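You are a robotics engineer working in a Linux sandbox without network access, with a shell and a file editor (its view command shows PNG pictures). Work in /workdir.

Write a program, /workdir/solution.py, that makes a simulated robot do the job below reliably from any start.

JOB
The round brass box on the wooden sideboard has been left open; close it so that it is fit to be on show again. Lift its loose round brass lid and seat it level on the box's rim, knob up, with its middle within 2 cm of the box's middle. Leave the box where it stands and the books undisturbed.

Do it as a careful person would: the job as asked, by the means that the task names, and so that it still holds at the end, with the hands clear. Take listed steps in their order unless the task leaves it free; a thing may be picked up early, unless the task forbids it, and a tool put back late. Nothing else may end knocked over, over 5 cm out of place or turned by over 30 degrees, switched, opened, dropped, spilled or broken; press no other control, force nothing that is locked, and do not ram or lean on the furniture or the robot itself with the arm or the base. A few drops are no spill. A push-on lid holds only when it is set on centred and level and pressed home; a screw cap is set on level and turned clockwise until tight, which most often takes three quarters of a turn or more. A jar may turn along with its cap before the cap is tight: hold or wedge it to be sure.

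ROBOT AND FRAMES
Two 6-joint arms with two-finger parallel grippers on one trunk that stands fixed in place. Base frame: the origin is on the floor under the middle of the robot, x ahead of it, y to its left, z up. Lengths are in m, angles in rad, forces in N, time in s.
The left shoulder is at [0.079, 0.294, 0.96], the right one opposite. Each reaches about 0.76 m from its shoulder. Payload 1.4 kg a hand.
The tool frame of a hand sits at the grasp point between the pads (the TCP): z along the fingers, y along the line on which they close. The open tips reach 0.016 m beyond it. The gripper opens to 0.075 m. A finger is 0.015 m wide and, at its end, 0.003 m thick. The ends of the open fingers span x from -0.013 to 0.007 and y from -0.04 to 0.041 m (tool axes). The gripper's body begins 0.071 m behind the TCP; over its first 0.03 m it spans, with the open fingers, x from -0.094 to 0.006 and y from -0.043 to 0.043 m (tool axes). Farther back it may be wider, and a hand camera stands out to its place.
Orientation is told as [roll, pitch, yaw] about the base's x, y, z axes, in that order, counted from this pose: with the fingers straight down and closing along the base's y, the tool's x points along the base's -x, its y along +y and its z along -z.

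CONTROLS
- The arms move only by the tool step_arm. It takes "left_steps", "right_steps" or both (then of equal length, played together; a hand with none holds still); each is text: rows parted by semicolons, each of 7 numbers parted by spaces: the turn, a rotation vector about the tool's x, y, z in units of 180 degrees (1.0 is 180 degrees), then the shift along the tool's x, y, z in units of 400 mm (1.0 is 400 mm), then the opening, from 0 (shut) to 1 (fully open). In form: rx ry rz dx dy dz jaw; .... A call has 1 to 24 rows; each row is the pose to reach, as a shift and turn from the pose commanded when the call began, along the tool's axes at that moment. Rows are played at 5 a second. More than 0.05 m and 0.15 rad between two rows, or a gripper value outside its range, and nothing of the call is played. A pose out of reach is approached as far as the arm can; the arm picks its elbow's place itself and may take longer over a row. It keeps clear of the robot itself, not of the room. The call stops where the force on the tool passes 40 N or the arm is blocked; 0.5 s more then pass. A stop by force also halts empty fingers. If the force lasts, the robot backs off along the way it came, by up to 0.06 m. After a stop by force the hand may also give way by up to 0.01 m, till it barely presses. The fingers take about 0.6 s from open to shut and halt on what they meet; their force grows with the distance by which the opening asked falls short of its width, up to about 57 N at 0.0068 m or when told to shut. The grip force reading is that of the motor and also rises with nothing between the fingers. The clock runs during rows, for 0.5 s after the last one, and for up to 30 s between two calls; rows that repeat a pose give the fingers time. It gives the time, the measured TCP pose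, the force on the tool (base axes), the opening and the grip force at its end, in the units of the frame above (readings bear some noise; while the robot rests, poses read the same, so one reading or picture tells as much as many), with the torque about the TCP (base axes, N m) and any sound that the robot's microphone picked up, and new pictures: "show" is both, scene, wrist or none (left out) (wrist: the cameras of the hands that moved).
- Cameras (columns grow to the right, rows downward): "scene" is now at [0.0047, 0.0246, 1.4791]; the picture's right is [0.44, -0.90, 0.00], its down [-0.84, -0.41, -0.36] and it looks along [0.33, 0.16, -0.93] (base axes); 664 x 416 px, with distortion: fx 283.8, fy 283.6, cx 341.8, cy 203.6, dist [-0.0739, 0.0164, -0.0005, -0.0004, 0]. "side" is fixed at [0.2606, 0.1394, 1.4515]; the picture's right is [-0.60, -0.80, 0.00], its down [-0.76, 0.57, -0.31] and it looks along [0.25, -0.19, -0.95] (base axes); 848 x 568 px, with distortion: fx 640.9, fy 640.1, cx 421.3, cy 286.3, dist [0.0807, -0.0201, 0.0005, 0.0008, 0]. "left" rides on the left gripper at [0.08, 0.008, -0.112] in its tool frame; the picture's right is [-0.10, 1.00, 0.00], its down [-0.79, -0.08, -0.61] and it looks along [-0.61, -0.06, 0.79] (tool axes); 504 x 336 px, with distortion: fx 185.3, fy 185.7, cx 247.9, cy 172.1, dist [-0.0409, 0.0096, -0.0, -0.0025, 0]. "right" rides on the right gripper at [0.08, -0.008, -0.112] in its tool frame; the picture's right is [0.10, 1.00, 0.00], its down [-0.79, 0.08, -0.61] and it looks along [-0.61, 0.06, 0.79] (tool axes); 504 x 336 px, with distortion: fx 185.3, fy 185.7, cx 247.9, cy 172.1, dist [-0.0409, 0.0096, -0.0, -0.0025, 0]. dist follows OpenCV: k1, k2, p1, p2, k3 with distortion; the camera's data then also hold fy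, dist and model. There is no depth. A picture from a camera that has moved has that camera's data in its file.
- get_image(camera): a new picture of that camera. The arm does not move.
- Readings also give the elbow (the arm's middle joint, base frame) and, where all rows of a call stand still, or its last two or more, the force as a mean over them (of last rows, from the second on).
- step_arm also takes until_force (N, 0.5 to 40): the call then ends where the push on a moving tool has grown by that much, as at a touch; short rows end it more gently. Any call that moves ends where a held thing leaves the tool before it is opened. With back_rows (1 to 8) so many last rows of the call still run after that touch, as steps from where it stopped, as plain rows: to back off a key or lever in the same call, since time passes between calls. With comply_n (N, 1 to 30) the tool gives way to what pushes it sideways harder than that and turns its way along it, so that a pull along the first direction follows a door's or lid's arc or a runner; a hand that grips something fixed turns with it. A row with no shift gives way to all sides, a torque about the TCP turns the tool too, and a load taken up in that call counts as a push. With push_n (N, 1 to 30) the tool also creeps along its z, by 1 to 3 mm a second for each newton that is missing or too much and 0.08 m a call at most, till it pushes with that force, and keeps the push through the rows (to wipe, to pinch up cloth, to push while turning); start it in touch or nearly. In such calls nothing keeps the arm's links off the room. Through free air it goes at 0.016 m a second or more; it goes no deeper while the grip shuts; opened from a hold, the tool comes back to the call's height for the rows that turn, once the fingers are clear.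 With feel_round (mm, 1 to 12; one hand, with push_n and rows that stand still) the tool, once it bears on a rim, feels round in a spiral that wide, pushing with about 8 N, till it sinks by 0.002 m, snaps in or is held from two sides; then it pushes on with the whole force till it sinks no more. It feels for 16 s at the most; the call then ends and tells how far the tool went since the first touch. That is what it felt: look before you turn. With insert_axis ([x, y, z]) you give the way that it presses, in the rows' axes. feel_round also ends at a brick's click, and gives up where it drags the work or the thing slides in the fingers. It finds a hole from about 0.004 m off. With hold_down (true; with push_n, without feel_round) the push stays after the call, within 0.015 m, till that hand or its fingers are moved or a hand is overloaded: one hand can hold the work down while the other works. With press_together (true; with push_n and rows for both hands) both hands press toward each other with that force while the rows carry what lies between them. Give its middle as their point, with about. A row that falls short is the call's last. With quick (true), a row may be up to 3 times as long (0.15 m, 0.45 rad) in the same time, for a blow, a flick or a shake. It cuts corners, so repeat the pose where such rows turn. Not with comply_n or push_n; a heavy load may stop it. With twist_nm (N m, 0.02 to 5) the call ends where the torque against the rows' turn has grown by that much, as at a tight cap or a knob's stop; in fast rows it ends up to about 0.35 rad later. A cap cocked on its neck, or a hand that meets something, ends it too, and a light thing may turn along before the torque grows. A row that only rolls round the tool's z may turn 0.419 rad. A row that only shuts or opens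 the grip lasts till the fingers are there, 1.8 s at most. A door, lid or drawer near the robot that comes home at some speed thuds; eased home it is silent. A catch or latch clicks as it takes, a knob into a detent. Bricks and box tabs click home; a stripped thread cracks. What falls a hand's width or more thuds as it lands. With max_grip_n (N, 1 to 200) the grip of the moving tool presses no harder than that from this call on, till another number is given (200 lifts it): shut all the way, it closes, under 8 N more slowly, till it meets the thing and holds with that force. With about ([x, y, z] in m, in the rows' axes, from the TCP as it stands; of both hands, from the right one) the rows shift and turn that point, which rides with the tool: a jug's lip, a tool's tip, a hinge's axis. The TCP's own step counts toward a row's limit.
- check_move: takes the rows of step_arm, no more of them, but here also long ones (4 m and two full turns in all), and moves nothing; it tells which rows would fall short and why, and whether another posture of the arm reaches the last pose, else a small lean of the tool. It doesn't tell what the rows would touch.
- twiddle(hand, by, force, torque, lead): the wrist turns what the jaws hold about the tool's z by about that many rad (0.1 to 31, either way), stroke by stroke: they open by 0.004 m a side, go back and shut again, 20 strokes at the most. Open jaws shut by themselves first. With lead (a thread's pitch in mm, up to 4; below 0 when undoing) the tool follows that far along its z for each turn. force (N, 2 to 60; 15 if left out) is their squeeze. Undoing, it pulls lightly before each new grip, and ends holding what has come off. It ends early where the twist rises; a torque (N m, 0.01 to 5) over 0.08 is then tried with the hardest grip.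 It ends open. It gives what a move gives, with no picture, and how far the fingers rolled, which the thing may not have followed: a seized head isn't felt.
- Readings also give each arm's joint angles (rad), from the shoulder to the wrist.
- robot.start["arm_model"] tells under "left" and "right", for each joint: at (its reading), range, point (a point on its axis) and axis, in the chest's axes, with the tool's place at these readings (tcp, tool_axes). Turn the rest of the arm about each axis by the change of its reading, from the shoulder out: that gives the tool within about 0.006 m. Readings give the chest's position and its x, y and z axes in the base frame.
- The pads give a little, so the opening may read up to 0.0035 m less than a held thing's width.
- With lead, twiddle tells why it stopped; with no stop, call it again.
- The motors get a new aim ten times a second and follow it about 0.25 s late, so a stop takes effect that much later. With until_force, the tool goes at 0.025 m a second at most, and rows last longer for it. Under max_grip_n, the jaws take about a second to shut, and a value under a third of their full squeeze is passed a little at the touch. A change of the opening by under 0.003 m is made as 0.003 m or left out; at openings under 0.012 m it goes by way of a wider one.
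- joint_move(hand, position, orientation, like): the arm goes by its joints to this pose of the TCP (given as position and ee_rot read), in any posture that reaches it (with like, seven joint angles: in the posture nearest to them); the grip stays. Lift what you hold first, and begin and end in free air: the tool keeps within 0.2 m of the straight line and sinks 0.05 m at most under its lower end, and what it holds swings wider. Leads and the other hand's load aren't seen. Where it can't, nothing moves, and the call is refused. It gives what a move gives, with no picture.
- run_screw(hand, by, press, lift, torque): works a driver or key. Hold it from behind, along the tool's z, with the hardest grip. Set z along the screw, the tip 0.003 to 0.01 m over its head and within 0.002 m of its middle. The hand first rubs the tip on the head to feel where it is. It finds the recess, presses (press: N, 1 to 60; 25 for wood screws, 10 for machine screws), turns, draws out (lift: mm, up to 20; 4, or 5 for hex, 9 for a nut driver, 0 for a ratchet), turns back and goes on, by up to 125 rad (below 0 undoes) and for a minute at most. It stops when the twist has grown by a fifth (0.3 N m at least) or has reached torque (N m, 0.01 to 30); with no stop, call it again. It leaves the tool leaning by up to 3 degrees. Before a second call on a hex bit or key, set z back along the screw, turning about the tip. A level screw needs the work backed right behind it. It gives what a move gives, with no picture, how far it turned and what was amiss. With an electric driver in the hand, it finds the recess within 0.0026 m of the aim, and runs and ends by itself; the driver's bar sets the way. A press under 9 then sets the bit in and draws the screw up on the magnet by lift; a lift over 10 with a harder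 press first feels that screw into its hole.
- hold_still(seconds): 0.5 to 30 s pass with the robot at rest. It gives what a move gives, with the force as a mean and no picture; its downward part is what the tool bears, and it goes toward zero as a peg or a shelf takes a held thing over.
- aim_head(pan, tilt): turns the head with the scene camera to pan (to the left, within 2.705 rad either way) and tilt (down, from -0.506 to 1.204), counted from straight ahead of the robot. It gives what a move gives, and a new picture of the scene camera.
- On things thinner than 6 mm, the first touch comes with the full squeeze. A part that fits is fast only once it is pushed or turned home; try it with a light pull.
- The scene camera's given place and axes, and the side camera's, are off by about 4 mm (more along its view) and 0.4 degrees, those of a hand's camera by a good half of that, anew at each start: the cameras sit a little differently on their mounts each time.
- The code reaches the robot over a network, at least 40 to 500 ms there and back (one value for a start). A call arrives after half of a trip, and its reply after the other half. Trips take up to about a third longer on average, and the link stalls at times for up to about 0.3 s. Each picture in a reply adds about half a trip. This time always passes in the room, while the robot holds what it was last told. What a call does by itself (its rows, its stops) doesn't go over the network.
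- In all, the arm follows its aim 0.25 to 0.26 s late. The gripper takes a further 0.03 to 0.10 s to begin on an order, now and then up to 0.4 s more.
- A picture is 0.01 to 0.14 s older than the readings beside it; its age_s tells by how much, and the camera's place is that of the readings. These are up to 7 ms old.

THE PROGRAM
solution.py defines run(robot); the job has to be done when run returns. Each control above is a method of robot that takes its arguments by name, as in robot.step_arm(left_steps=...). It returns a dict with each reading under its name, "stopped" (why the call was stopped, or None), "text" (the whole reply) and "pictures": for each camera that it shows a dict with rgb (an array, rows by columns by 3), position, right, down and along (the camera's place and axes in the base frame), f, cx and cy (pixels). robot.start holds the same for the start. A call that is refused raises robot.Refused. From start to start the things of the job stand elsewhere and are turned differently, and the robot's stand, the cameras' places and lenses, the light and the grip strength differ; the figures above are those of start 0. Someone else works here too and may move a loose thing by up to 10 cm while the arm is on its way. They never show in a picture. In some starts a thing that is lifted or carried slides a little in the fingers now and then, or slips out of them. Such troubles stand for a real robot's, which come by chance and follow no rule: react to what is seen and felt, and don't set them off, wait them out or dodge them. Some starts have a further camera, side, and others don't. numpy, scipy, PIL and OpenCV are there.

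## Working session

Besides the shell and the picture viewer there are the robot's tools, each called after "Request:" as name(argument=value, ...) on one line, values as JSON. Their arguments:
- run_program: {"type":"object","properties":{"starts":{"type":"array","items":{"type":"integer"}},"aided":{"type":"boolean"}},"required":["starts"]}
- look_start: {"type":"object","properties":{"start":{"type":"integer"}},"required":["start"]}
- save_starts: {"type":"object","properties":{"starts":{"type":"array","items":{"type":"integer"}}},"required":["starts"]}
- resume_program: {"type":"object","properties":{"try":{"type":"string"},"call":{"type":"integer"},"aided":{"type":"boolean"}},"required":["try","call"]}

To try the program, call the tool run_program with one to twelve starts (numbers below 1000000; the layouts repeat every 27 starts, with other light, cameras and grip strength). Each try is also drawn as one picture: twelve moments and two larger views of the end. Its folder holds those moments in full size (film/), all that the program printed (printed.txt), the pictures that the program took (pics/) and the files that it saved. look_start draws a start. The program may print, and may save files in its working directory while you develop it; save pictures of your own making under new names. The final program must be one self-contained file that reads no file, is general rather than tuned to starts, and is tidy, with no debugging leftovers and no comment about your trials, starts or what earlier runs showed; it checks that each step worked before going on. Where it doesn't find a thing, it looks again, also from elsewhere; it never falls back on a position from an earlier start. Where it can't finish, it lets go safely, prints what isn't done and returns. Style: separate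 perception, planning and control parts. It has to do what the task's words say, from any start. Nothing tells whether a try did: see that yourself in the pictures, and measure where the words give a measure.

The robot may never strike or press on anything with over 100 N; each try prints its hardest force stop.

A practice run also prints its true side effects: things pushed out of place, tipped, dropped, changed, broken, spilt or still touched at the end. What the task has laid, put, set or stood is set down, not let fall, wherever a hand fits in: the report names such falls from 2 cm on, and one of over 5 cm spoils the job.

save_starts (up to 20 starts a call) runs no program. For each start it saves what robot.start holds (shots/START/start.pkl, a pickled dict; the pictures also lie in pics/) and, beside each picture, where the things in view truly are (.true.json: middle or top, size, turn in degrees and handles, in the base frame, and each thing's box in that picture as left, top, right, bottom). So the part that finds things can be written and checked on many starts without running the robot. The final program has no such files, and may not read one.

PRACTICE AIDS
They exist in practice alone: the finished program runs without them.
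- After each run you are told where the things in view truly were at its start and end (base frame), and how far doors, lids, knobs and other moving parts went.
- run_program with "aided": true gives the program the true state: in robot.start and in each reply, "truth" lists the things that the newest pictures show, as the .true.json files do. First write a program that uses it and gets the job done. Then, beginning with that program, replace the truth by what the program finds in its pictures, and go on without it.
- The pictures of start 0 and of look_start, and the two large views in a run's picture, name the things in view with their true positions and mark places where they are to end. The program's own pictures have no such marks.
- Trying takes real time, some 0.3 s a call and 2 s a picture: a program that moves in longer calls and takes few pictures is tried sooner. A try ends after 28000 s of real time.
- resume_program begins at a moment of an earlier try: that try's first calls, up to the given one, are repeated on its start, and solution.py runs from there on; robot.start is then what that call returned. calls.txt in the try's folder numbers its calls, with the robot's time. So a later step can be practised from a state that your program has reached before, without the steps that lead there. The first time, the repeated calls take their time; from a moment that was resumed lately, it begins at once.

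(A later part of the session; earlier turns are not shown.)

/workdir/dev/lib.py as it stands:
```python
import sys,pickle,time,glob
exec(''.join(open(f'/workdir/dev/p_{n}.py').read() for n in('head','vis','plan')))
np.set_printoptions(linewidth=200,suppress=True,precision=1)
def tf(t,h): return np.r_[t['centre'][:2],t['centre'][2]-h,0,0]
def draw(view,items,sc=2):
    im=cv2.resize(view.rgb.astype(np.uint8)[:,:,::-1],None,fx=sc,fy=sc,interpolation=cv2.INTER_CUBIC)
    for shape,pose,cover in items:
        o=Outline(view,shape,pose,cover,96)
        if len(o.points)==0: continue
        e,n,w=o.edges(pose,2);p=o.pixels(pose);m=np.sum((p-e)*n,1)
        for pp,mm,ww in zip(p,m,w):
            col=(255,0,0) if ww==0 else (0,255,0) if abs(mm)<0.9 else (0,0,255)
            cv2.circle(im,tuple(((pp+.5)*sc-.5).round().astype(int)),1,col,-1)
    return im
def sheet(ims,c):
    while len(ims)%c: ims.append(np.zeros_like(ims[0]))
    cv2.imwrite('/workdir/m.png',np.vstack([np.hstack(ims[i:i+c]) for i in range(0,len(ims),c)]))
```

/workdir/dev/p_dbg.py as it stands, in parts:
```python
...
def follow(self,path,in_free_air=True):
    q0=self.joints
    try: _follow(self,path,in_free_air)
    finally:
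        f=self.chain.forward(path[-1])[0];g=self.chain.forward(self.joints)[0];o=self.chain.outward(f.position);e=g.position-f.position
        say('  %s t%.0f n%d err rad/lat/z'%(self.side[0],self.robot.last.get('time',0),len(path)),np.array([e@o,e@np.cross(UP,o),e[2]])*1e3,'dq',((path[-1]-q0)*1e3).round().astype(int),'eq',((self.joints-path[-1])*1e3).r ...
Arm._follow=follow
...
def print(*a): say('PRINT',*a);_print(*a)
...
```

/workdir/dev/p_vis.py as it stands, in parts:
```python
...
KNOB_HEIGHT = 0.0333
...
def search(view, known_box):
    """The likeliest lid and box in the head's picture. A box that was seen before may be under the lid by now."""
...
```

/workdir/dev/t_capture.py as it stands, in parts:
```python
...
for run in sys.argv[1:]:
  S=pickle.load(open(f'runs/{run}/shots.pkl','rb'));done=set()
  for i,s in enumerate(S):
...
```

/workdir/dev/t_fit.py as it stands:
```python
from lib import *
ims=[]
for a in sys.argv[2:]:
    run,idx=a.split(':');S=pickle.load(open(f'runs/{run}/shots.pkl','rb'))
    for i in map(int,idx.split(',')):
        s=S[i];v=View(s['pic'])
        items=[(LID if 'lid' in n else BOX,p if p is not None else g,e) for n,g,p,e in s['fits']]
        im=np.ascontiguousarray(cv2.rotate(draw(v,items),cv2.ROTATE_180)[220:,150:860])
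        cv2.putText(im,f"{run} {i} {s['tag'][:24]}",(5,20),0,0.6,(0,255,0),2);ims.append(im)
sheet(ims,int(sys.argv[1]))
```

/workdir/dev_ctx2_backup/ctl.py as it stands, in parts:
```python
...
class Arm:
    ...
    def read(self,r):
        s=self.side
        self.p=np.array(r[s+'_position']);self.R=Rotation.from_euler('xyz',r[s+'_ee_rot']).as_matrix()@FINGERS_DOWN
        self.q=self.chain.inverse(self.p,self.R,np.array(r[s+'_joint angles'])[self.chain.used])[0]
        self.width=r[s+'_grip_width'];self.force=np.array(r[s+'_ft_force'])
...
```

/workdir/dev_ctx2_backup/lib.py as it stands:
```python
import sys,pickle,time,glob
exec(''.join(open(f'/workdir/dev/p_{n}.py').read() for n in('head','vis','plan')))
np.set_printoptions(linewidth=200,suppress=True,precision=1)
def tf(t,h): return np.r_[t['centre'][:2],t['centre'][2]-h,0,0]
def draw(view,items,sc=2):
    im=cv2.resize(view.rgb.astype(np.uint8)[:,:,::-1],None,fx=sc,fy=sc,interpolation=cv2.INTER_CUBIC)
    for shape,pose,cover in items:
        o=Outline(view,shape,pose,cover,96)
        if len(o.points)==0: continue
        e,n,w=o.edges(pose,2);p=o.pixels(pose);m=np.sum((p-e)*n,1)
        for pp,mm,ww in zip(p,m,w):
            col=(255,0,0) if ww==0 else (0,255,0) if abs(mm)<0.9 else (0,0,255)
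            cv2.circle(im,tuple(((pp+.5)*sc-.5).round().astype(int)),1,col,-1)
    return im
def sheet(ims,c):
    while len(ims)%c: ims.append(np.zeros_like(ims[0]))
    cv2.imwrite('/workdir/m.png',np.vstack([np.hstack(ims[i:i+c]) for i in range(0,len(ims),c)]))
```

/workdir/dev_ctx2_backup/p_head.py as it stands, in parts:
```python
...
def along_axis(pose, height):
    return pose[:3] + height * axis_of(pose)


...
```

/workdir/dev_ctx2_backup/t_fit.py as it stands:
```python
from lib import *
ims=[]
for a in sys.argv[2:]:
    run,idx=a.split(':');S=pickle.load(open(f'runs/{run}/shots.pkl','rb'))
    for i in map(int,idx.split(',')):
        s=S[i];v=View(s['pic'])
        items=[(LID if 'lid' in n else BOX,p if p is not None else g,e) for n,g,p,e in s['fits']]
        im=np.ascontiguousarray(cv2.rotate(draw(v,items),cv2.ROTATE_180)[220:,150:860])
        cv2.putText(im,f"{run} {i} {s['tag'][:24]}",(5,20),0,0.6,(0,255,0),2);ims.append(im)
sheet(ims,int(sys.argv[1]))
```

```bash
cd /workdir; cat > dev/lg.py <<'E'
import sys,re
# lg.py RUN [from to] [m]   compact log
L=open(f'runs/{sys.argv[1]}/log.txt').read().split('\n');a,b=(int(sys.argv[2]),int(sys.argv[3])) if len(sys.argv)>3 else (0,999)
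mv='m' in sys.argv[2:];k=0;out=[]
def r(s): return re.sub(r'\[ ','[',re.sub(r' +',' ',re.sub(r'(\d)\.( |\])',r'\1\2',s)))
for l in L:
    if l.startswith('LOOK'): k=int(l.split()[1])
    if not a<=k<=b: continue
    if l.startswith('LOOK'): p=l.split();out.append(f"#{p[1]} {p[2].replace('look_down_on/','').split('/work')[0]} L{p[-1]}")
    elif l.startswith('   true'):
        m=re.search(r'true lid (\[.*?\]) tilt (\d+).*off (\[.*?\])',l);o=[float(x) for x in m[3].strip('[]').split()]
        out[-1]+=r(f" T{m[3] if abs(o[0])+abs(o[1])<60 else m[1]} t{m[2]}")
    elif l.startswith('   REL'): out[-1]+=r(' '+l)
    elif l.startswith('   '):
        m=re.search(r'(lid|box) (m\S+) \[.*?\] slope (\[.*?\]) from guess (\[.*?\])(?: err (\[.*?\]))?',l)
        out[-1]+=r(f" | {m[1]} {m[2]} s{m[3]} dg{m[4]}"+(f" e{m[5]}" if m[5] and 'inspect' in out[-1] else '')) if m else r(' |'+l)
    elif l.startswith('  '):
        if mv: out.append('   '+r(re.sub(r'droop \[.*?\]','',l).replace('err rad/lat/z','')))
    else: out.append(r(l)[:150])
print('\n'.join(out))
E
python dev/lg.py 014_start25; python dev/lg.py 014_start19 0 3
```

```text
SURVEY lid [561.9 165.2 558.3] [0.3 -0.5] box [713.1 -19.1 560.2] true lid [556 154 559.5] 0
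PLAN left take 30/0 leave 30/0 [541.9 155.2] lid [561.9 165.2 558.3] box [713.1 -19.1 560.2]
#0 inspect L38.4 T[556 154 559.5] t0 | box m0.78 s[-3.2 0.4] dg[7.5 -16.9 14.8] e[11.6 -7 15.5]
#1 inspect L30.3 T[556 154 559.5] t0 | lid m0.87 s[-3 -0.8] dg[1.5 8 -5.9] e[14.9 2.3 7.7]
PLAN left take 30/0 leave 30/0 [550.9 136.3] lid [570.9 156.3 567.2] box [720.6 -36 575 ]
#2 aim_at_knob/take L32.1 T[556 154 559.5] t0 | lid m0.96 s[-2.6 -0.7] dg[-4.3 -5.5 -2.5]
#3 aim_at_knob/take L32.2 T[556 154 559.5] t0 | lid m0.78 s[-3.2 -0.7] dg[-3.5 -4.5 0.4]
#4 aim_at_knob/take L33.2 T[556 154 559.5] t0 | lid m0.70 s[-3.2 -0.6] dg[-2.3 -1.6 0.1]
#5 watch_lid/carry/put_aside L31.7 T[552 155 577.5] t1 | lid m0.68 s[-2.7 -0.7] dg[-0.5 1.2 0.2]
#6 watch_lid/carry/put_aside L35.0 T[563 141 584.5] t2 | lid m0.70 s[-5.7 -0.1] dg[0.1 0.6 -0.5]
SURVEY lid [552.5 156 558.6] [0.2 -0.6] box [713.1 -18.9 560.2] true lid [547 145 559.5] 0
PLAN right take 58/0 leave 64/0 lid [552.5 156 558.6] box [713.1 -18.9 560.2]
#7 inspect L37.9 T[547 145 559.5] t0 | box m0.82 s[-5.3 0.5] dg[8.9 0.8 21.8] e[12.9 10.9 22.5]
#8 inspect L37.6 T[547 145 559.5] t0 | lid m0.87 s[-5.3 -1.4] dg[-3.6 9.4 2.7] e[10.8 21.2 23.6]
PLAN right take 58/0 leave 60/0 lid [557.8 166.2 583.1] box [721.9 -18.1 582 ]
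#9 aim_at_knob/take L62.9 T[547 145 559.5] t0 | lid m0.83 s[-5.3 -2.4] dg[-11 -2.1 0.1]
#10 aim_at_knob/take L63.3 T[547 145 559.5] t0 | lid m0.78 s[-5 -2.3] dg[-4.3 -0.3 1.5]
#11 aim_at_knob/take L63.5 T[547 145 559.5] t0 | lid m0.55 s[-4.7 -2 ] dg[-3.4 -2.1 -1.4]
#12 aim_at_knob/take L62.8 T[547 145 559.5] t0 | lid m0.54 s[-4.9 -2.1] dg[0.2 0.3 1.7]
#13 watch_lid/carry/seat L63.5 T[545 143 577.5] t1 | lid m0.64 s[-11.9 -8.8] dg[-4.2 -0.8 33.2]
PRINT Setback: the lid cannot be brought there as it is held.
SURVEY lid [554 156.5 558.5] [0.2 -0.5] box [713.1 -19 560.2] true lid [548 145 559.5] 0
PLAN right take 58/0 leave 64/0 lid [554 156.5 558.5] box [713.1 -19 560.2]
#14 inspect L38.0 T[548 145 559.5] t0 | box m0.83 s[-5.2 0.6] dg[9.1 0.9 22.3] e[13.2 10.8 23 ]
#15 inspect L38.1 T[548 145 559.5] t0 | lid m0.87 s[-5.2 -1.4] dg[-3.8 10 2.1] e[11.3 22.4 23.4]
PLAN right take 58/0 leave 60/0 lid [559.3 167.4 582.9] box [722.2 -18.2 582.5]
#16 aim_at_knob/take L62.5 T[548 145 559.5] t0 | lid m0.80 s[-5.3 -2.4] dg[-10.7 -2.6 0.8]
#17 aim_at_knob/take L63.3 T[548 145 559.5] t0 | lid m0.82 s[-5 -2.2] dg[-4.1 -0.6 1.1]
#18 aim_at_knob/take L63.0 T[548 145 559.5] t0 | lid m0.55 s[-4.7 -2 ] dg[-3.1 -1.4 -1.7]
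#19 watch_lid/carry/seat L62.3 T[548 143 575.5] t1 | lid m0.63 s[-11.9 -8.7] dg[-2 -3.4 37.3]
PRINT Setback: the lid cannot be brought there as it is held.
SURVEY lid [555.8 156.9 558.8] [0.2 -0.4] box [713.1 -19 560.2] true lid [550 146 559.5] 0
PLAN right take 58/0 leave 64/0 lid [555.8 156.9 558.8] box [713.1 -19 560.2]
#20 inspect L37.4 T[550 146 559.5] t0 | box m0.79 s[-5.5 0.4] dg[9.2 1 23.7] e[13.3 11 24.4]
#21 inspect L37.7 T[550 146 559.5] t0 | lid m0.85 s[-5.3 -1.5] dg[-3.4 10 0.1] e[11.6 22 23.1]
PLAN right take 58/0 leave 58/0 lid [561.6 168 582.6] box [722.3 -18 583.9]
#22 aim_at_knob/take L62.6 T[550 146 559.5] t0 | lid m0.83 s[-5.2 -2.3] dg[-11.2 -2.3 0.5]
#23 aim_at_knob/take L63.2 T[550 146 559.5] t0 | lid m0.82 s[-5 -2.2] dg[-3.8 -1.2 1.3]
#24 aim_at_knob/take L62.9 T[550 146 559.5] t0 | lid m0.55 s[-4.7 -1.9] dg[-3.5 -1.1 -1.4]
#25 watch_lid/carry/seat L62.3 T[550 145 577.5] t0 | lid m0.58 s[-4.8 -1.8] dg[1.5 -1.5 0.9]
#26 watch_lid/carry/seat L68.4 T[-4 -2 6] t4 | lid m0.68 s[-16 -6.7] dg[-46.4 24.7 20.1] | round brass box NOT FOUND m0.12
PRINT Setback: the box is not under the lid.
PRINT Setback: right arm: stopped in row 2 (right hand): the force on the tool passed its limit at 40 N (the readings are from after the stop); the co
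PRINT Not done: the lid is not seated on the box.

SURVEY lid [723 178 560.1] [0 -0.4] box [653.1 -114.7 560.6] true lid [728 176 559.5] 0
PLAN left take 56/10 leave 56/0 [513 38] lid [723 178 560.1] box [653.1 -114.7 560.6]
#0 inspect L37.7 T[728 176 559.5] t0 | box m0.79 s[-4 1.9] dg[12.5 -20.2 19.6] e[7.6 -18.8 20.7]
#1 inspect L37.7 T[728 176 559.5] t0 | lid m0.91 s[-4.1 0.3] dg[8.7 11.3 -2.7] e[16.2 -6.9 17.5]
PLAN none
#2 inspect L38.1 T[728 176 559.5] t0 | box m0.75 s[0.4 -0.7] dg[8.3 1.2 -1.8] e[3.4 2.5 -0.7]
#3 inspect L44.1 T[728 176 559.5] t0 | lid m0.73 s[0 -0.8] dg[-0.9 7.1 4 ] e[2.3 10.3 2.8]
PLAN none
PRINT Setback: no hand can both take the lid and bring it to the box.
SURVEY lid [722.9 178 560.1] [0.1 -0.4] box [653.2 -114.7 560.6] true lid [728 176 559.5] 0
PLAN left take 56/10 leave 56/0 [512.9 38 ] lid [722.9 178 560.1] box [653.2 -114.7 560.6]
```

```bash
cd /workdir; python dev/t_fit.py 2 014_start25:12,13,25,26; python dev/lg.py 014_start6 | cut -c1-200 | grep -v "inspect"
```

```text
SURVEY lid [651.4 157.3 557.8] [1 0.2] box [714.4 -75.5 560 ] true lid [649 156 559.5] 0
PLAN left take 36/0 leave 36/0 [551.4 127.3] lid [651.4 157.3 557.8] box [714.4 -75.5 560 ]
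PLAN left take 38/0 leave 38/0 [549.4 121.4] lid [649.4 151.4 551 ] box [708.1 -82.8 557 ]
#2 aim_at_knob/take L36.7 T[713 194 559.5] t0 | lid m0.70 s[1.9 1.1] dg[63.3 39.5 0.6]
PRINT Setback: the lid has moved.
SURVEY lid [725.9 203.1 558.8] [0.7 0.1] box [714.5 -75.6 560.1] true lid [724 201 559.5] 0
PLAN left take 56/0 leave 56/10 [555.9 133.1] lid [725.9 203.1 558.8] box [714.5 -75.6 560.1]
PLAN left take 58/0 leave 58/10 [545.4 116.8] lid [725.4 196.8 551.9] box [709.2 -82.6 558 ]
#5 aim_at_knob/take L56.8 T[724 201 559.5] t0 | lid m0.81 s[1 0.9] dg[3.1 3.1 1.1]
#6 aim_at_knob/take L57.3 T[724 201 559.5] t0 | lid m0.79 s[1.3 0.8] dg[0.6 0.7 0.8]
#7 aim_at_knob/take L57.3 T[724 201 559.5] t0 | lid m0.44 s[1.4 0.9] dg[0.8 1 0.8]
#8 watch_lid/carry/put_aside L58.0 T[723 200 579.5] t0 | lid m0.44 s[8.6 -0.1] dg[25.6 -14 -11.4]
#9 watch_lid/carry/put_aside L64.3 T[528 126 590.5] t6 | lid m0.57 s[1.9 -0.5] dg[6.4 12.1 -1.6]
SURVEY lid [511.2 135.2 557.7] [0.6 0.3] box [714.5 -75.6 560.1] true lid [509 134 559.5] 0
PLAN right take 56/0 leave 56/0 lid [511.2 135.2 557.7] box [714.5 -75.6 560.1]
PLAN right take 58/0 leave 58/0 lid [507.1 122.1 538.5] box [704.3 -85.7 539.5]
#12 aim_at_knob/take L54.0 T[509 134 559.5] t0 | lid m0.79 s[2.4 2 ] dg[3.3 6.7 2.7]
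#13 aim_at_knob/take L54.8 T[509 134 559.5] t0 | lid m0.83 s[2.8 2.3] dg[-0.3 4 0.9]
#14 aim_at_knob/take L54.8 T[509 134 559.5] t0 | lid m0.43 s[7.2 7 ] dg[16.6 19.9 -10.1]
PRINT Setback: the lid has moved.
SURVEY lid [511.3 135.2 557.6] [0.6 0.2] box [714.5 -75.6 560.1] true lid [509 134 559.5] 0
PLAN right take 56/0 leave 56/0 lid [511.3 135.2 557.6] box [714.5 -75.6 560.1]
PLAN right take 58/0 leave 58/0 lid [506.1 122.4 538.8] box [703 -83.2 539.1]
#17 aim_at_knob/take L53.6 T[509 134 559.5] t0 | lid m0.79 s[2.5 2.1] dg[5 5.8 2.7]
#18 aim_at_knob/take L55.1 T[509 134 559.5] t0 | lid m0.84 s[2.7 2.2] dg[0.9 3 0.9]
#19 aim_at_knob/take L54.5 T[509 134 559.5] t0 | lid m0.55 s[3 2.5] dg[-1.1 0.2 2.2]
#20 watch_lid/carry/seat L54.4 T[508 133 577.5] t0 | lid m0.56 s[-3.3 -3.6] dg[21 -7.3 34 ]
#21 watch_lid/carry/seat L55.3 T[9 22 32] t8 | lid m0.44 s[3.2 2 ] dg[-15.7 14.2 -38.8] | round brass box NOT FOUND m0.30
PRINT Setback: the box is not under the lid.
SURVEY lid [512.3 134.2 557.1] [0.6 0.1] box [714.5 -75.6 560.1] true lid [510 133 559.5] 0
PLAN right take 56/0 leave 56/0 lid [512.3 134.2 557.1] box [714.5 -75.6 560.1]
PLAN right take 58/0 leave 58/0 lid [506.8 121.7 538.3] box [703.4 -84.9 539.1]
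#24 aim_at_knob/take L54.4 T[510 133 559.5] t0 | lid m0.84 s[2.4 2 ] dg[4.7 5.2 2.9]
#25 aim_at_knob/take L55.0 T[510 133 559.5] t0 | lid m0.83 s[2.7 2.2] dg[1.5 3 0.8]
#26 aim_at_knob/take L54.9 T[510 133 559.5] t0 | lid m0.42 s[7.3 6.8] dg[16 21.9 -10.4]
PRINT Setback: the lid has moved.
PRINT Not done: the lid is not seated on the box.
```

View /workdir/m.png

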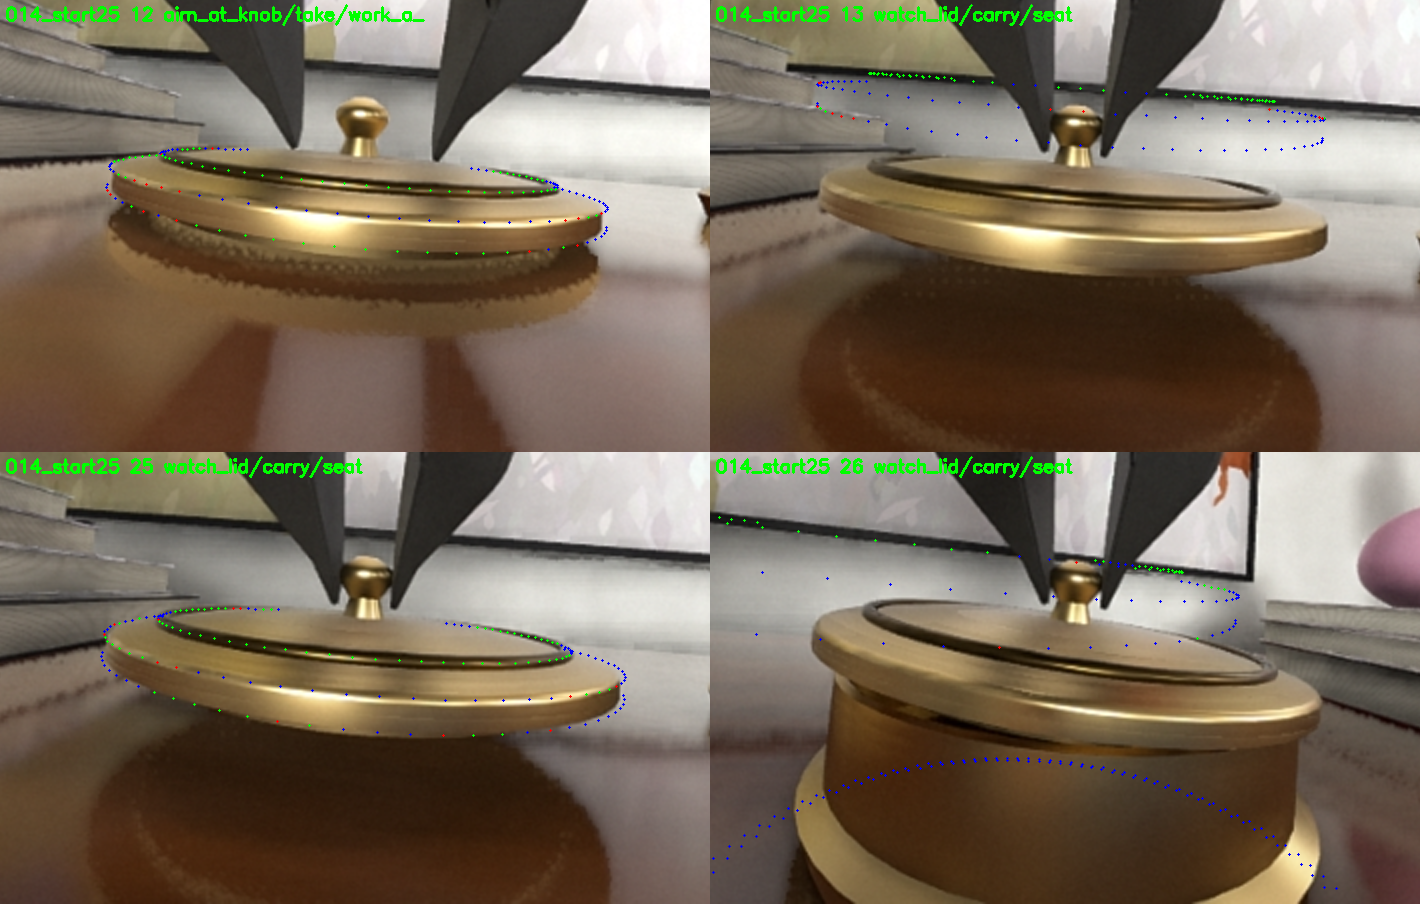

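```bash
cd /workdir; python dev/lg.py 014_start5 | cut -c1-190 | grep -v "inspect"; echo; python dev/lg.py 014_start11 | cut -c1-190 | grep -v "inspect\|SURVEY"
python - <<'E'
import pickle,cv2,numpy as np
S=pickle.load(open('runs/014_start25/shots.pkl','rb'));ims=[]
for i in (13,26):
    rgb=cv2.rotate(np.ascontiguousarray(S[i]['pic']['rgb']),cv2.ROTATE_180)[145:336,110:430].astype(np.float32)
    y=np.clip((rgb[...,:2].min(2)-rgb[...,2])*3,0,255)
    a=cv2.resize(rgb[:,:,::-1].astype(np.uint8),None,fx=3,fy=3,interpolation=cv2.INTER_CUBIC)
    b=cv2.resize(cv2.cvtColor(y.astype(np.uint8),cv2.COLOR_GRAY2BGR),None,fx=3,fy=3,interpolation=cv2.INTER_CUBIC)
    ims.append(np.hstack([a,b]))
cv2.imwrite('m.png',np.vstack(ims))
E
```

```text
SURVEY lid [601.4 203.3 562.2] [-0.6 -0.1] box [664.4 -42.8 561.1] true lid [591 195 559.5] 0
PLAN left take 56/20 leave 56/0 lid [601.4 203.3 562.2] box [664.4 -42.8 561.1]
PLAN left take 56/20 leave 56/0 lid [593.4 194.4 550.8] box [652 -52.1 555.4]
#2 aim_at_knob/take L54.7 T[591 195 559.5] t0 | lid m0.80 s[0.5 -0.3] dg[3 -0.2 1.7]
#3 aim_at_knob/take L55.6 T[591 195 559.5] t0 | lid m0.79 s[0.8 -0.3] dg[0.4 -0.4 0.6]
#4 aim_at_knob/take L55.1 T[591 195 559.5] t0 | lid m0.51 s[1 -0.3] dg[-0.9 1.7 0.7]
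PRINT Setback: left arm: stopped in row 4 (left hand): the held thing left the tool; the commanded pose is now the measured one.
SURVEY lid [595.3 203.1 561.9] [-0.7 -0.4] box [664.3 -42.8 561.1] true lid [585 195 559.5] 0
PLAN left take 56/20 leave 56/0 lid [595.3 203.1 561.9] box [664.3 -42.8 561.1]
PLAN left take 56/20 leave 56/0 lid [587.1 194.2 550.5] box [652.7 -50.9 555.7]
#7 aim_at_knob/take L54.7 T[585 195 559.5] t0 | lid m0.81 s[0.5 -0.3] dg[3.2 -0.4 2 ]
#8 aim_at_knob/take L55.9 T[585 195 559.5] t0 | lid m0.81 s[0.9 -0.3] dg[0.1 -0.5 0.5]
#9 aim_at_knob/take L55.3 T[585 195 559.5] t0 | lid m0.52 s[1 -0.3] dg[-0.3 2.2 1 ]
#10 watch_lid/carry/seat L54.8 T[584 194 579.5] t0 | lid m0.52 s[1.3 -0.3] dg[-0.1 -1 -0.4]
#11 watch_lid/carry/seat L57.8 T[9 -1 30] t2 | lid m0.48 s[-1.9 -2.9] dg[28.6 34.7 14.5] | box m0.43 s[0.7 0.1] dg[2.4 -5.4 1.4] REL [37.8 33.8 44.5] slant [-2.6 -3 ]
#12 watch_lid/seat L58.9 T[-19 -37 10] t8 | brass lid NOT FOUND m0.39
PRINT Setback: the lid has slipped.
SURVEY lid [598.5 201.2 561.3] [-0.8 -0.3] box [664.2 -42.6 561.1] true lid [588 193 559.5] 0
PLAN left take 56/20 leave 56/0 lid [598.5 201.2 561.3] box [664.2 -42.6 561.1]
PLAN left take 56/20 leave 56/0 lid [590.4 192.3 550.6] box [651.1 -53.4 555.6]
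#15 aim_at_knob/take L55.0 T[588 193 559.5] t0 | lid m0.79 s[0.6 -0.3] dg[2.6 -0.4 2 ]
#16 aim_at_knob/take L55.1 T[588 193 559.5] t0 | lid m0.81 s[0.8 -0.2] dg[0.2 -0.6 0.7]
#17 aim_at_knob/take L55.3 T[588 193 559.5] t0 | lid m0.52 s[0.9 -0.3] dg[-0.3 1.9 0.4]
#18 watch_lid/carry/seat L55.7 T[586 192 580.5] t0 | lid m0.53 s[1.3 -0.2] dg[-1.1 -0.9 -0.6]
PRINT Setback: left arm: stopped in row 6 (left hand): the held thing left the tool; the commanded pose is now the measured one.
SURVEY lid [601.8 183.3 561.3] [-0.7 -0.3] box [664.2 -42.6 561.1] true lid [591 175 559.5] 0
PLAN left take 56/20 leave 56/0 lid [601.8 183.3 561.3] box [664.2 -42.6 561.1]
PLAN left take 56/20 leave 56/0 lid [593.9 174.4 550.3] box [652.6 -51.5 556.3]
#21 aim_at_knob/take L54.9 T[591 175 559.5] t0 | lid m0.82 s[0.4 -0.2] dg[2.5 -0.7 2.4]
#22 aim_at_knob/take L55.3 T[591 175 559.5] t0 | lid m0.78 s[0.7 -0.3] dg[0.3 -0.5 0.8]
#23 aim_at_knob/take L55.5 T[591 175 559.5] t0 | lid m0.50 s[1 -0.3] dg[-0.9 1.9 0.4]
#24 watch_lid/carry/seat L55.4 T[590 175 579.5] t0 | lid m0.50 s[1.1 -0.2] dg[0.5 -0.7 -0.1]
#25 watch_lid/carry/seat L58.3 T[8 -1 27] t2 | lid m0.46 s[-1.2 1.4] dg[-1.8 -0 0.3] | box m0.77 s[0.8 0 ] dg[2.3 -4.7 1.3] REL [6.5 0.1 27.7] slant [-2 1.4]
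#26 watch_lid/seat L57.3 T[10 -6 20] t1 | lid m0.48 s[-0.4 0.6] dg[-0.2 0.4 -0.7] | box m0.81 s[0.8 -0.1] dg[1.8 -4.2 1.3] REL [7.5 -4.6 19.8] slant [-1.2 0.7]
PRINT The box is closed.


PLAN left take 30/20 leave 30/20 [570.4 129.4] lid [590.4 149.4 563.2] box [705.9 -33 560.3]
PLAN left take 58/30 leave 62/0 lid [575.1 143.6 561.4] box [684.8 -40.4 567.9]
#2 aim_at_knob/take L58.0 T[576 146 559.5] t0 | lid m0.79 s[-1.4 2.9] dg[-1.2 -7.5 0.5]
#3 aim_at_knob/take L58.6 T[576 146 559.5] t0 | lid m0.77 s[-1 3.1] dg[-1.9 1.2 0.5]
#4 aim_at_knob/take L58.5 T[576 146 559.5] t0 | lid m0.47 s[-0.8 2.9] dg[-1.5 3.8 -0.5]
#5 watch_lid/carry/seat L57.7 T[571 148 578.5] t1 | lid m0.48 s[8.1 4.8] dg[24.3 -1 -11.4]
PRINT Setback: left arm: stopped in row 5 (left hand): the held thing left the tool; the commanded pose is now the measured one.
PLAN left take 30/30 leave 30/10 [536.4 91.5] lid [586.4 151.5 563.1] box [705.9 -33 560.3]
PLAN left take 58/30 leave 62/0 lid [570.7 146 561.4] box [685 -40.1 566.7]
#8 aim_at_knob/take L57.6 T[572 148 559.5] t0 | lid m0.79 s[-1.5 2.8] dg[-0.8 -6.4 0 ]
#9 aim_at_knob/take L59.0 T[572 148 559.5] t0 | lid m0.75 s[-1 3.1] dg[-2.3 0.1 0.6]
#10 aim_at_knob/take L58.8 T[572 148 559.5] t0 | lid m0.47 s[-1 3.1] dg[-2.3 2.1 0.5]
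#11 aim_at_knob/take L58.3 T[571 148 559.5] t0 | lid m0.48 s[6.1 4.8] dg[29.4 -0.3 -10 ]
PRINT Setback: the lid has moved.
PLAN left take 30/30 leave 30/10 [546.4 101.5] lid [586.4 151.5 563 ] box [705.9 -33.1 560.3]
PLAN left take 58/30 leave 62/0 lid [570.9 145.9 561.6] box [685.3 -39.5 566.8]
#14 aim_at_knob/take L58.1 T[571 148 559.5] t0 | lid m0.78 s[-1.5 2.9] dg[-1.3 -8.1 0.1]
#15 aim_at_knob/take L59.0 T[571 148 559.5] t0 | lid m0.78 s[-1 3.1] dg[-2 1.5 0.5]
#16 aim_at_knob/take L58.7 T[571 148 559.5] t0 | lid m0.48 s[-0.9 2.9] dg[-0.7 4.1 -0.3]
#17 watch_lid/carry/seat L57.6 T[568 151 579.5] t1 | lid m0.47 s[-0.4 2.7] dg[-0.8 0.7 0.5]
PRINT Setback: left arm: stopped in row 5 (left hand): the held thing left the tool; the commanded pose is now the measured one.
PLAN left take 30/30 leave 30/20 [564.7 123.8] lid [584.7 153.8 562.7] box [705.9 -33 560.3]
PLAN left take 58/30 leave 62/0 lid [569.1 148.1 561.3] box [684.9 -40.5 566.7]
#20 aim_at_knob/take L57.7 T[570 150 559.5] t0 | lid m0.79 s[-1.5 2.8] dg[-1.1 -6.6 0.2]
#21 aim_at_knob/take L58.6 T[570 150 559.5] t0 | lid m0.78 s[-1 3.1] dg[-1.9 0.7 0.7]
#22 aim_at_knob/take L58.4 T[570 150 559.5] t0 | lid m0.48 s[-0.9 2.9] dg[-0.8 3.4 -0.3]
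#23 watch_lid/carry/seat L58.1 T[568 151 581.5] t1 | lid m0.53 s[-0.4 2.8] dg[0.3 1.8 -0.5]
#24 watch_lid/carry/seat L62.5 T[7 -3 26] t4 | lid m0.58 s[-3.7 -0.2] dg[27.9 14.6 10.4] | box m0.48 s[0.5 3.1] dg[-0.8 -4.5 -0.8] REL [36.3 14.3 35.5] slant [-4.2 -3.3]
#25 watch_lid/seat L61.9 T[-20 -18 9] t4 | brass lid NOT FOUND m0.41
PRINT Setback: the lid has slipped.
PLAN left take 30/30 leave 30/20 [567.9 124.6] lid [587.9 154.6 562.4] box [705.9 -33 560.3]
PLAN left take 58/30 leave 62/0 lid [571.9 149 561.6] box [686.4 -38.4 567.7]
#28 aim_at_knob/take L57.7 T[573 151 559.5] t0 | lid m0.79 s[-1.4 2.8] dg[-1.3 -7.8 -0 ]
#29 aim_at_knob/take L58.8 T[573 151 559.5] t0 | lid m0.78 s[-1 3] dg[-1.8 1.3 0.5]
#30 aim_at_knob/take L58.3 T[573 151 559.5] t0 | lid m0.46 s[-0.9 2.9] dg[-1.4 3.6 0.3]
#31 watch_lid/carry/seat L57.3 T[567 154 579.5] t1 | lid m0.47 s[-0.3 2.7] dg[1.3 1.3 0.7]
#32 watch_lid/carry/seat L63.0 T[10 1 28] t5 | lid m0.54 s[-3.6 -0.6] dg[7 -1.6 5.5] | box m0.44 s[0 3] dg[-2 -6.3 -1.2] REL [17.7 0.2 32 ] slant [-3.7 -3.6]
#33 watch_lid/seat L62.6 T[-2 -5 12] t5 | lid m0.43 s[-4.6 0.7] dg[4.3 -5.5 5.8] | round brass box NOT FOUND m0.38
PRINT Setback: the box is not under the lid.
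PRINT Not done: the lid is not seated on the box.
```

View /workdir/m.png

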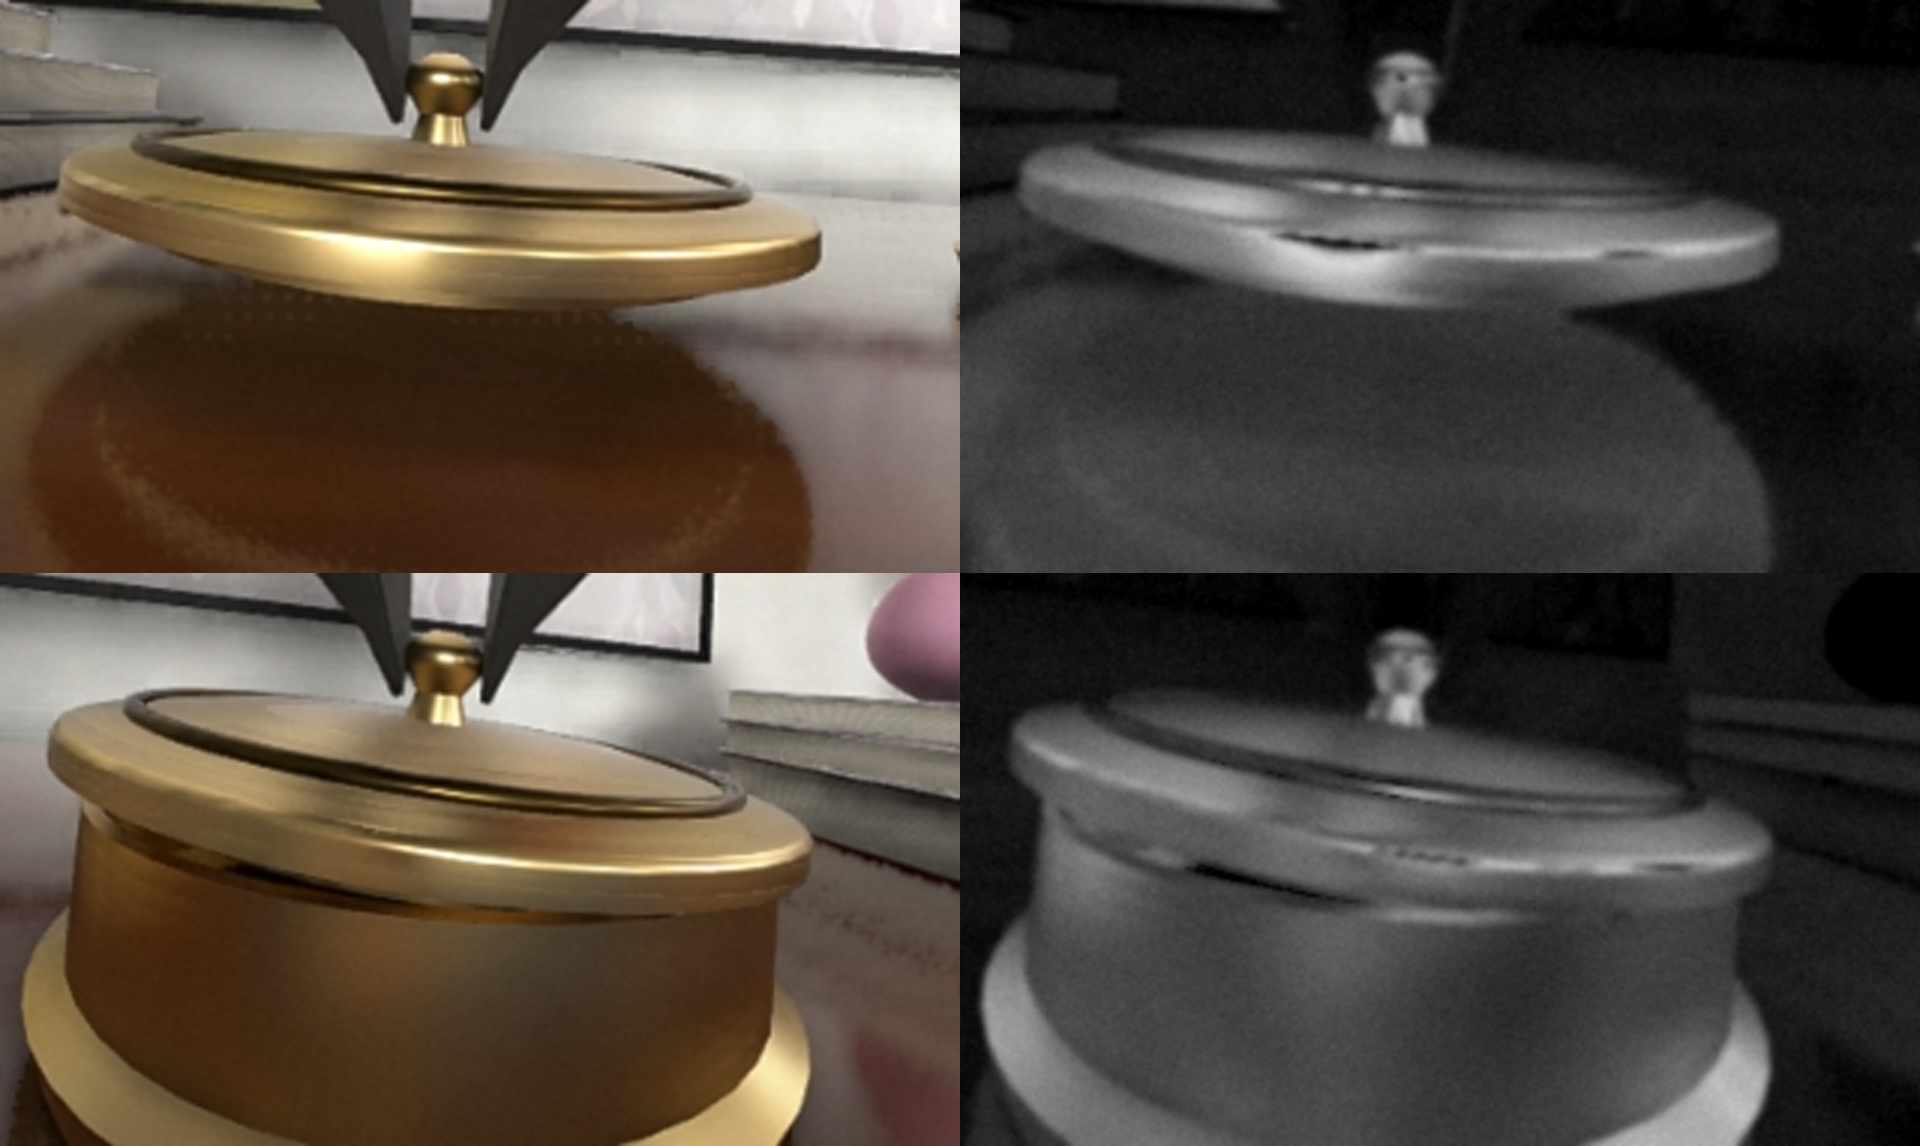

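```bash
cd /workdir; python - <<'E'
import pickle,cv2,numpy as np,re
exec(open('dev/lib.py').read())
ims=[]
for run,idx in (('014_start5',(4,9,10,17,18,23,24,26)),('014_start11',(4,5,16,17,22,23)),('014_start25',(12,13,25)),('014_start9',())):
    S=pickle.load(open(f'runs/{run}/shots.pkl','rb'))
    if not idx: idx=[i for i,s in enumerate(S) if 'carry' in s['tag']][:4]
    for i in idx:
        s=S[i];p=s['fits'][0][2];pos,R=s['hand']
        print(run,i,'w',s['width'],'knob in tool',(R.T@(along_axis(p,KNOB_HEIGHT)-pos))*1e3)
        rgb=cv2.rotate(np.ascontiguousarray(s['pic']['rgb'][:,:,::-1]),cv2.ROTATE_180)[135:205,205:305]
        im=cv2.resize(rgb,None,fx=2.6,fy=2.6,interpolation=cv2.INTER_CUBIC);cv2.putText(im,f'{run[9:]}:{i}',(2,170),0,0.6,(0,255,0),2);ims.append(im)
sheet(ims,7)
E
grep -B3 "left the tool" runs/014_start5/log.txt runs/014_start11/log.txt | grep " t[0-9]" | cut -c1-220
```

```text
014_start5 4 w 0.0528 knob in tool [-4.2  1.2  8.9]
014_start5 9 w 0.0524 knob in tool [-3.2  2.6  9.3]
014_start5 10 w 0.0201 knob in tool [-3.6 -0.9  8.4]
014_start5 17 w 0.0528 knob in tool [-3.9  1.9  9.4]
014_start5 18 w 0.0198 knob in tool [-1.7 -0.6  7.4]
014_start5 23 w 0.0528 knob in tool [-3.4  1.5  8.8]
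014_start5 24 w 0.0201 knob in tool [-3.5 -0.6  8.6]
014_start5 26 w 0.0201 knob in tool [-2.3 -1.3  7.2]
014_start11 4 w 0.0529 knob in tool [-1.7  3.8  9. ]
014_start11 5 w 0.0199 knob in tool [-8.  -4.7 38.7]
014_start11 16 w 0.0524 knob in tool [-1.9  5.   8.7]
014_start11 17 w 0.0199 knob in tool [-3.6  0.7  6.5]
014_start11 22 w 0.0524 knob in tool [-3.5  3.7  9.9]
014_start11 23 w 0.0199 knob in tool [-3.7  2.3  9.7]
014_start25 12 w 0.053 knob in tool [-7.5  0.4  8. ]
014_start25 13 w 0.0202 knob in tool [-28.5   1.5 -14.7]
014_start25 25 w 0.0202 knob in tool [-2.2 -1.7  6.2]
014_start9 5 w 0.0202 knob in tool [-3.   0.6  5.4]
014_start9 6 w 0.0202 knob in tool [-3.2  1.2  5.5]
014_start9 12 w 0.0199 knob in tool [-1.5 -0.9  3.4]
014_start9 13 w 0.0199 knob in tool [-2.  -0.4  3.3]
runs/014_start5/log.txt-  l t30 n1 err rad/lat/z [ 1.6 -0.1  0.5] dq [-3  0  0 -4  0  0] eq [ 0  2 -5 -2  0  0] droop [ 0 -1  0 -2 -2 -1] el 1.56 w 0.0528
runs/014_start5/log.txt-  l t34 n2 err rad/lat/z [ 7.3  0.5 10.8] dq [  0 -80  63  16   1  -1] eq [ -2 -18   2 -11  -1  -5] droop [ 0 -1  0 -2 -2 -1] el 1.63 w 0.0
runs/014_start5/log.txt-  l t139 n28 err rad/lat/z [-151.2  155.5   -8.5] dq [  237   349 -1083   631  -377  -253] eq [-197 -417 1062 -607  342  223] droop [ 1  0 -1 -3  1  0] el 1.63 w 0.0
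runs/014_start11/log.txt-  l t37 n29 err rad/lat/z [-157.8   95.     7.7] dq [  45  219 -694  161 -545 -404] eq [ -47 -420  811 -122  543  404] droop [ 0 -3  1 -1  1  0] el 1.82 w 0.0
runs/014_start11/log.txt-  l t114 n26 err rad/lat/z [-182.1   97.    -0.9] dq [   58   486 -1361   652  -543  -405] eq [ -54 -629 1418 -626  522  374] droop [ 0 -3  1  0  0 -1] el 1.77 w 0.0
```

View /workdir/m.png

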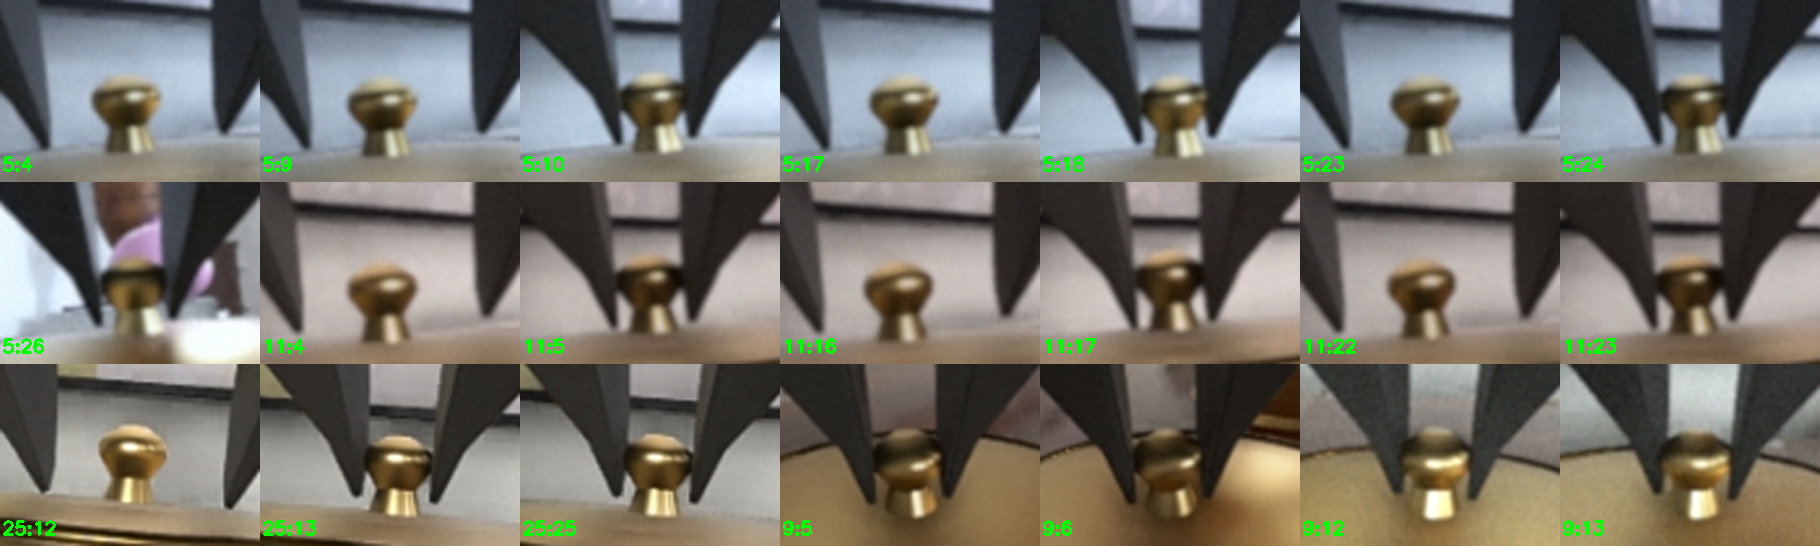

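```bash
cd /workdir; python dev/lg.py 014_start25 25 26 m | cut -c1-200; tail -14 runs/014_start25/calls.txt | tr '\n' ';'; ls runs/014_start25/film
```

```text
#25 watch_lid/carry/seat L62.3 T[550 145 577.5] t0 | lid m0.58 s[-4.8 -1.8] dg[1.5 -1.5 0.9]
    r t177 n28 [11.4 -2 26.4] dq [-353 210 -643 389 12 -2] eq [-3 -42 30 -51 1 0] el 0.39 w 0.0201
#26 watch_lid/carry/seat L68.4 T[-4 -2 6] t4 | lid m0.68 s[-16 -6.7] dg[-46.4 24.7 20.1] | round brass box NOT FOUND m0.12
PRINT Setback: the box is not under the lid.
    r t178 n29 [-0.1 -247.4 44.7] dq [355 -112 533 -345 -15 3] eq [-351 119 -463 330 15 -5] el 0.46 w 0.0201
PRINT Setback: right arm: stopped in row 2 (right hand): the force on the tool passed its limit at 40 N (the readings are from after the stop); the co
    r t185 n25 [21.1 -4.7 34.5] dq [351 -119 463 -330 -15 5] eq [-4 -23 -32 -33 4 -26] el 0.89 w 0.0201
    r t187 n6 [13.4 -2.6 25.1] dq [0 22 0 0 0 0] eq [-2 -22 -19 -11 2 -22] el 0.87 w 0.0201
    r t188 n2 [9.7 -2.1 18 ] dq [0 7 0 0 0 0] eq [-2 -10 -21 -10 0 -18] el 0.85 w 0.0201
    r t193 n9 [7.1 -0 31.9] dq [1 -374 422 -48 -1 -1] eq [1 -41 16 -50 1 -22] el 1.28 w 0.053
    r t194 n1 [3.6 0.5 13.8] dq [0 0 -1 2 -1 0] eq [3 -11 2 -33 4 -19] el 1.28 w 0.053
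PRINT Not done: the lid is not seated on the box.

101 168.8 s get_image;102 175.0 s step_arm;103 176.6 s step_arm;104 176.6 s get_image;105 178.0 s step_arm;106 183.4 s step_arm;107 184.6 s step_arm;108 186.6 s step_arm;109 187.8 s step_arm;110 188.8 s step_arm;111 190.2 s step_arm;112 192.8 s step_arm;113 193.8 s step_arm;114 195.2 s joint_move;00_0s.png
01_20s.png
02_32s.png
03_47s.png
04_59s.png
05_79s.png
06_92s.png
07_111s.png
08_125s.png
09_148s.png
10_169s.png
11_195s.png
```

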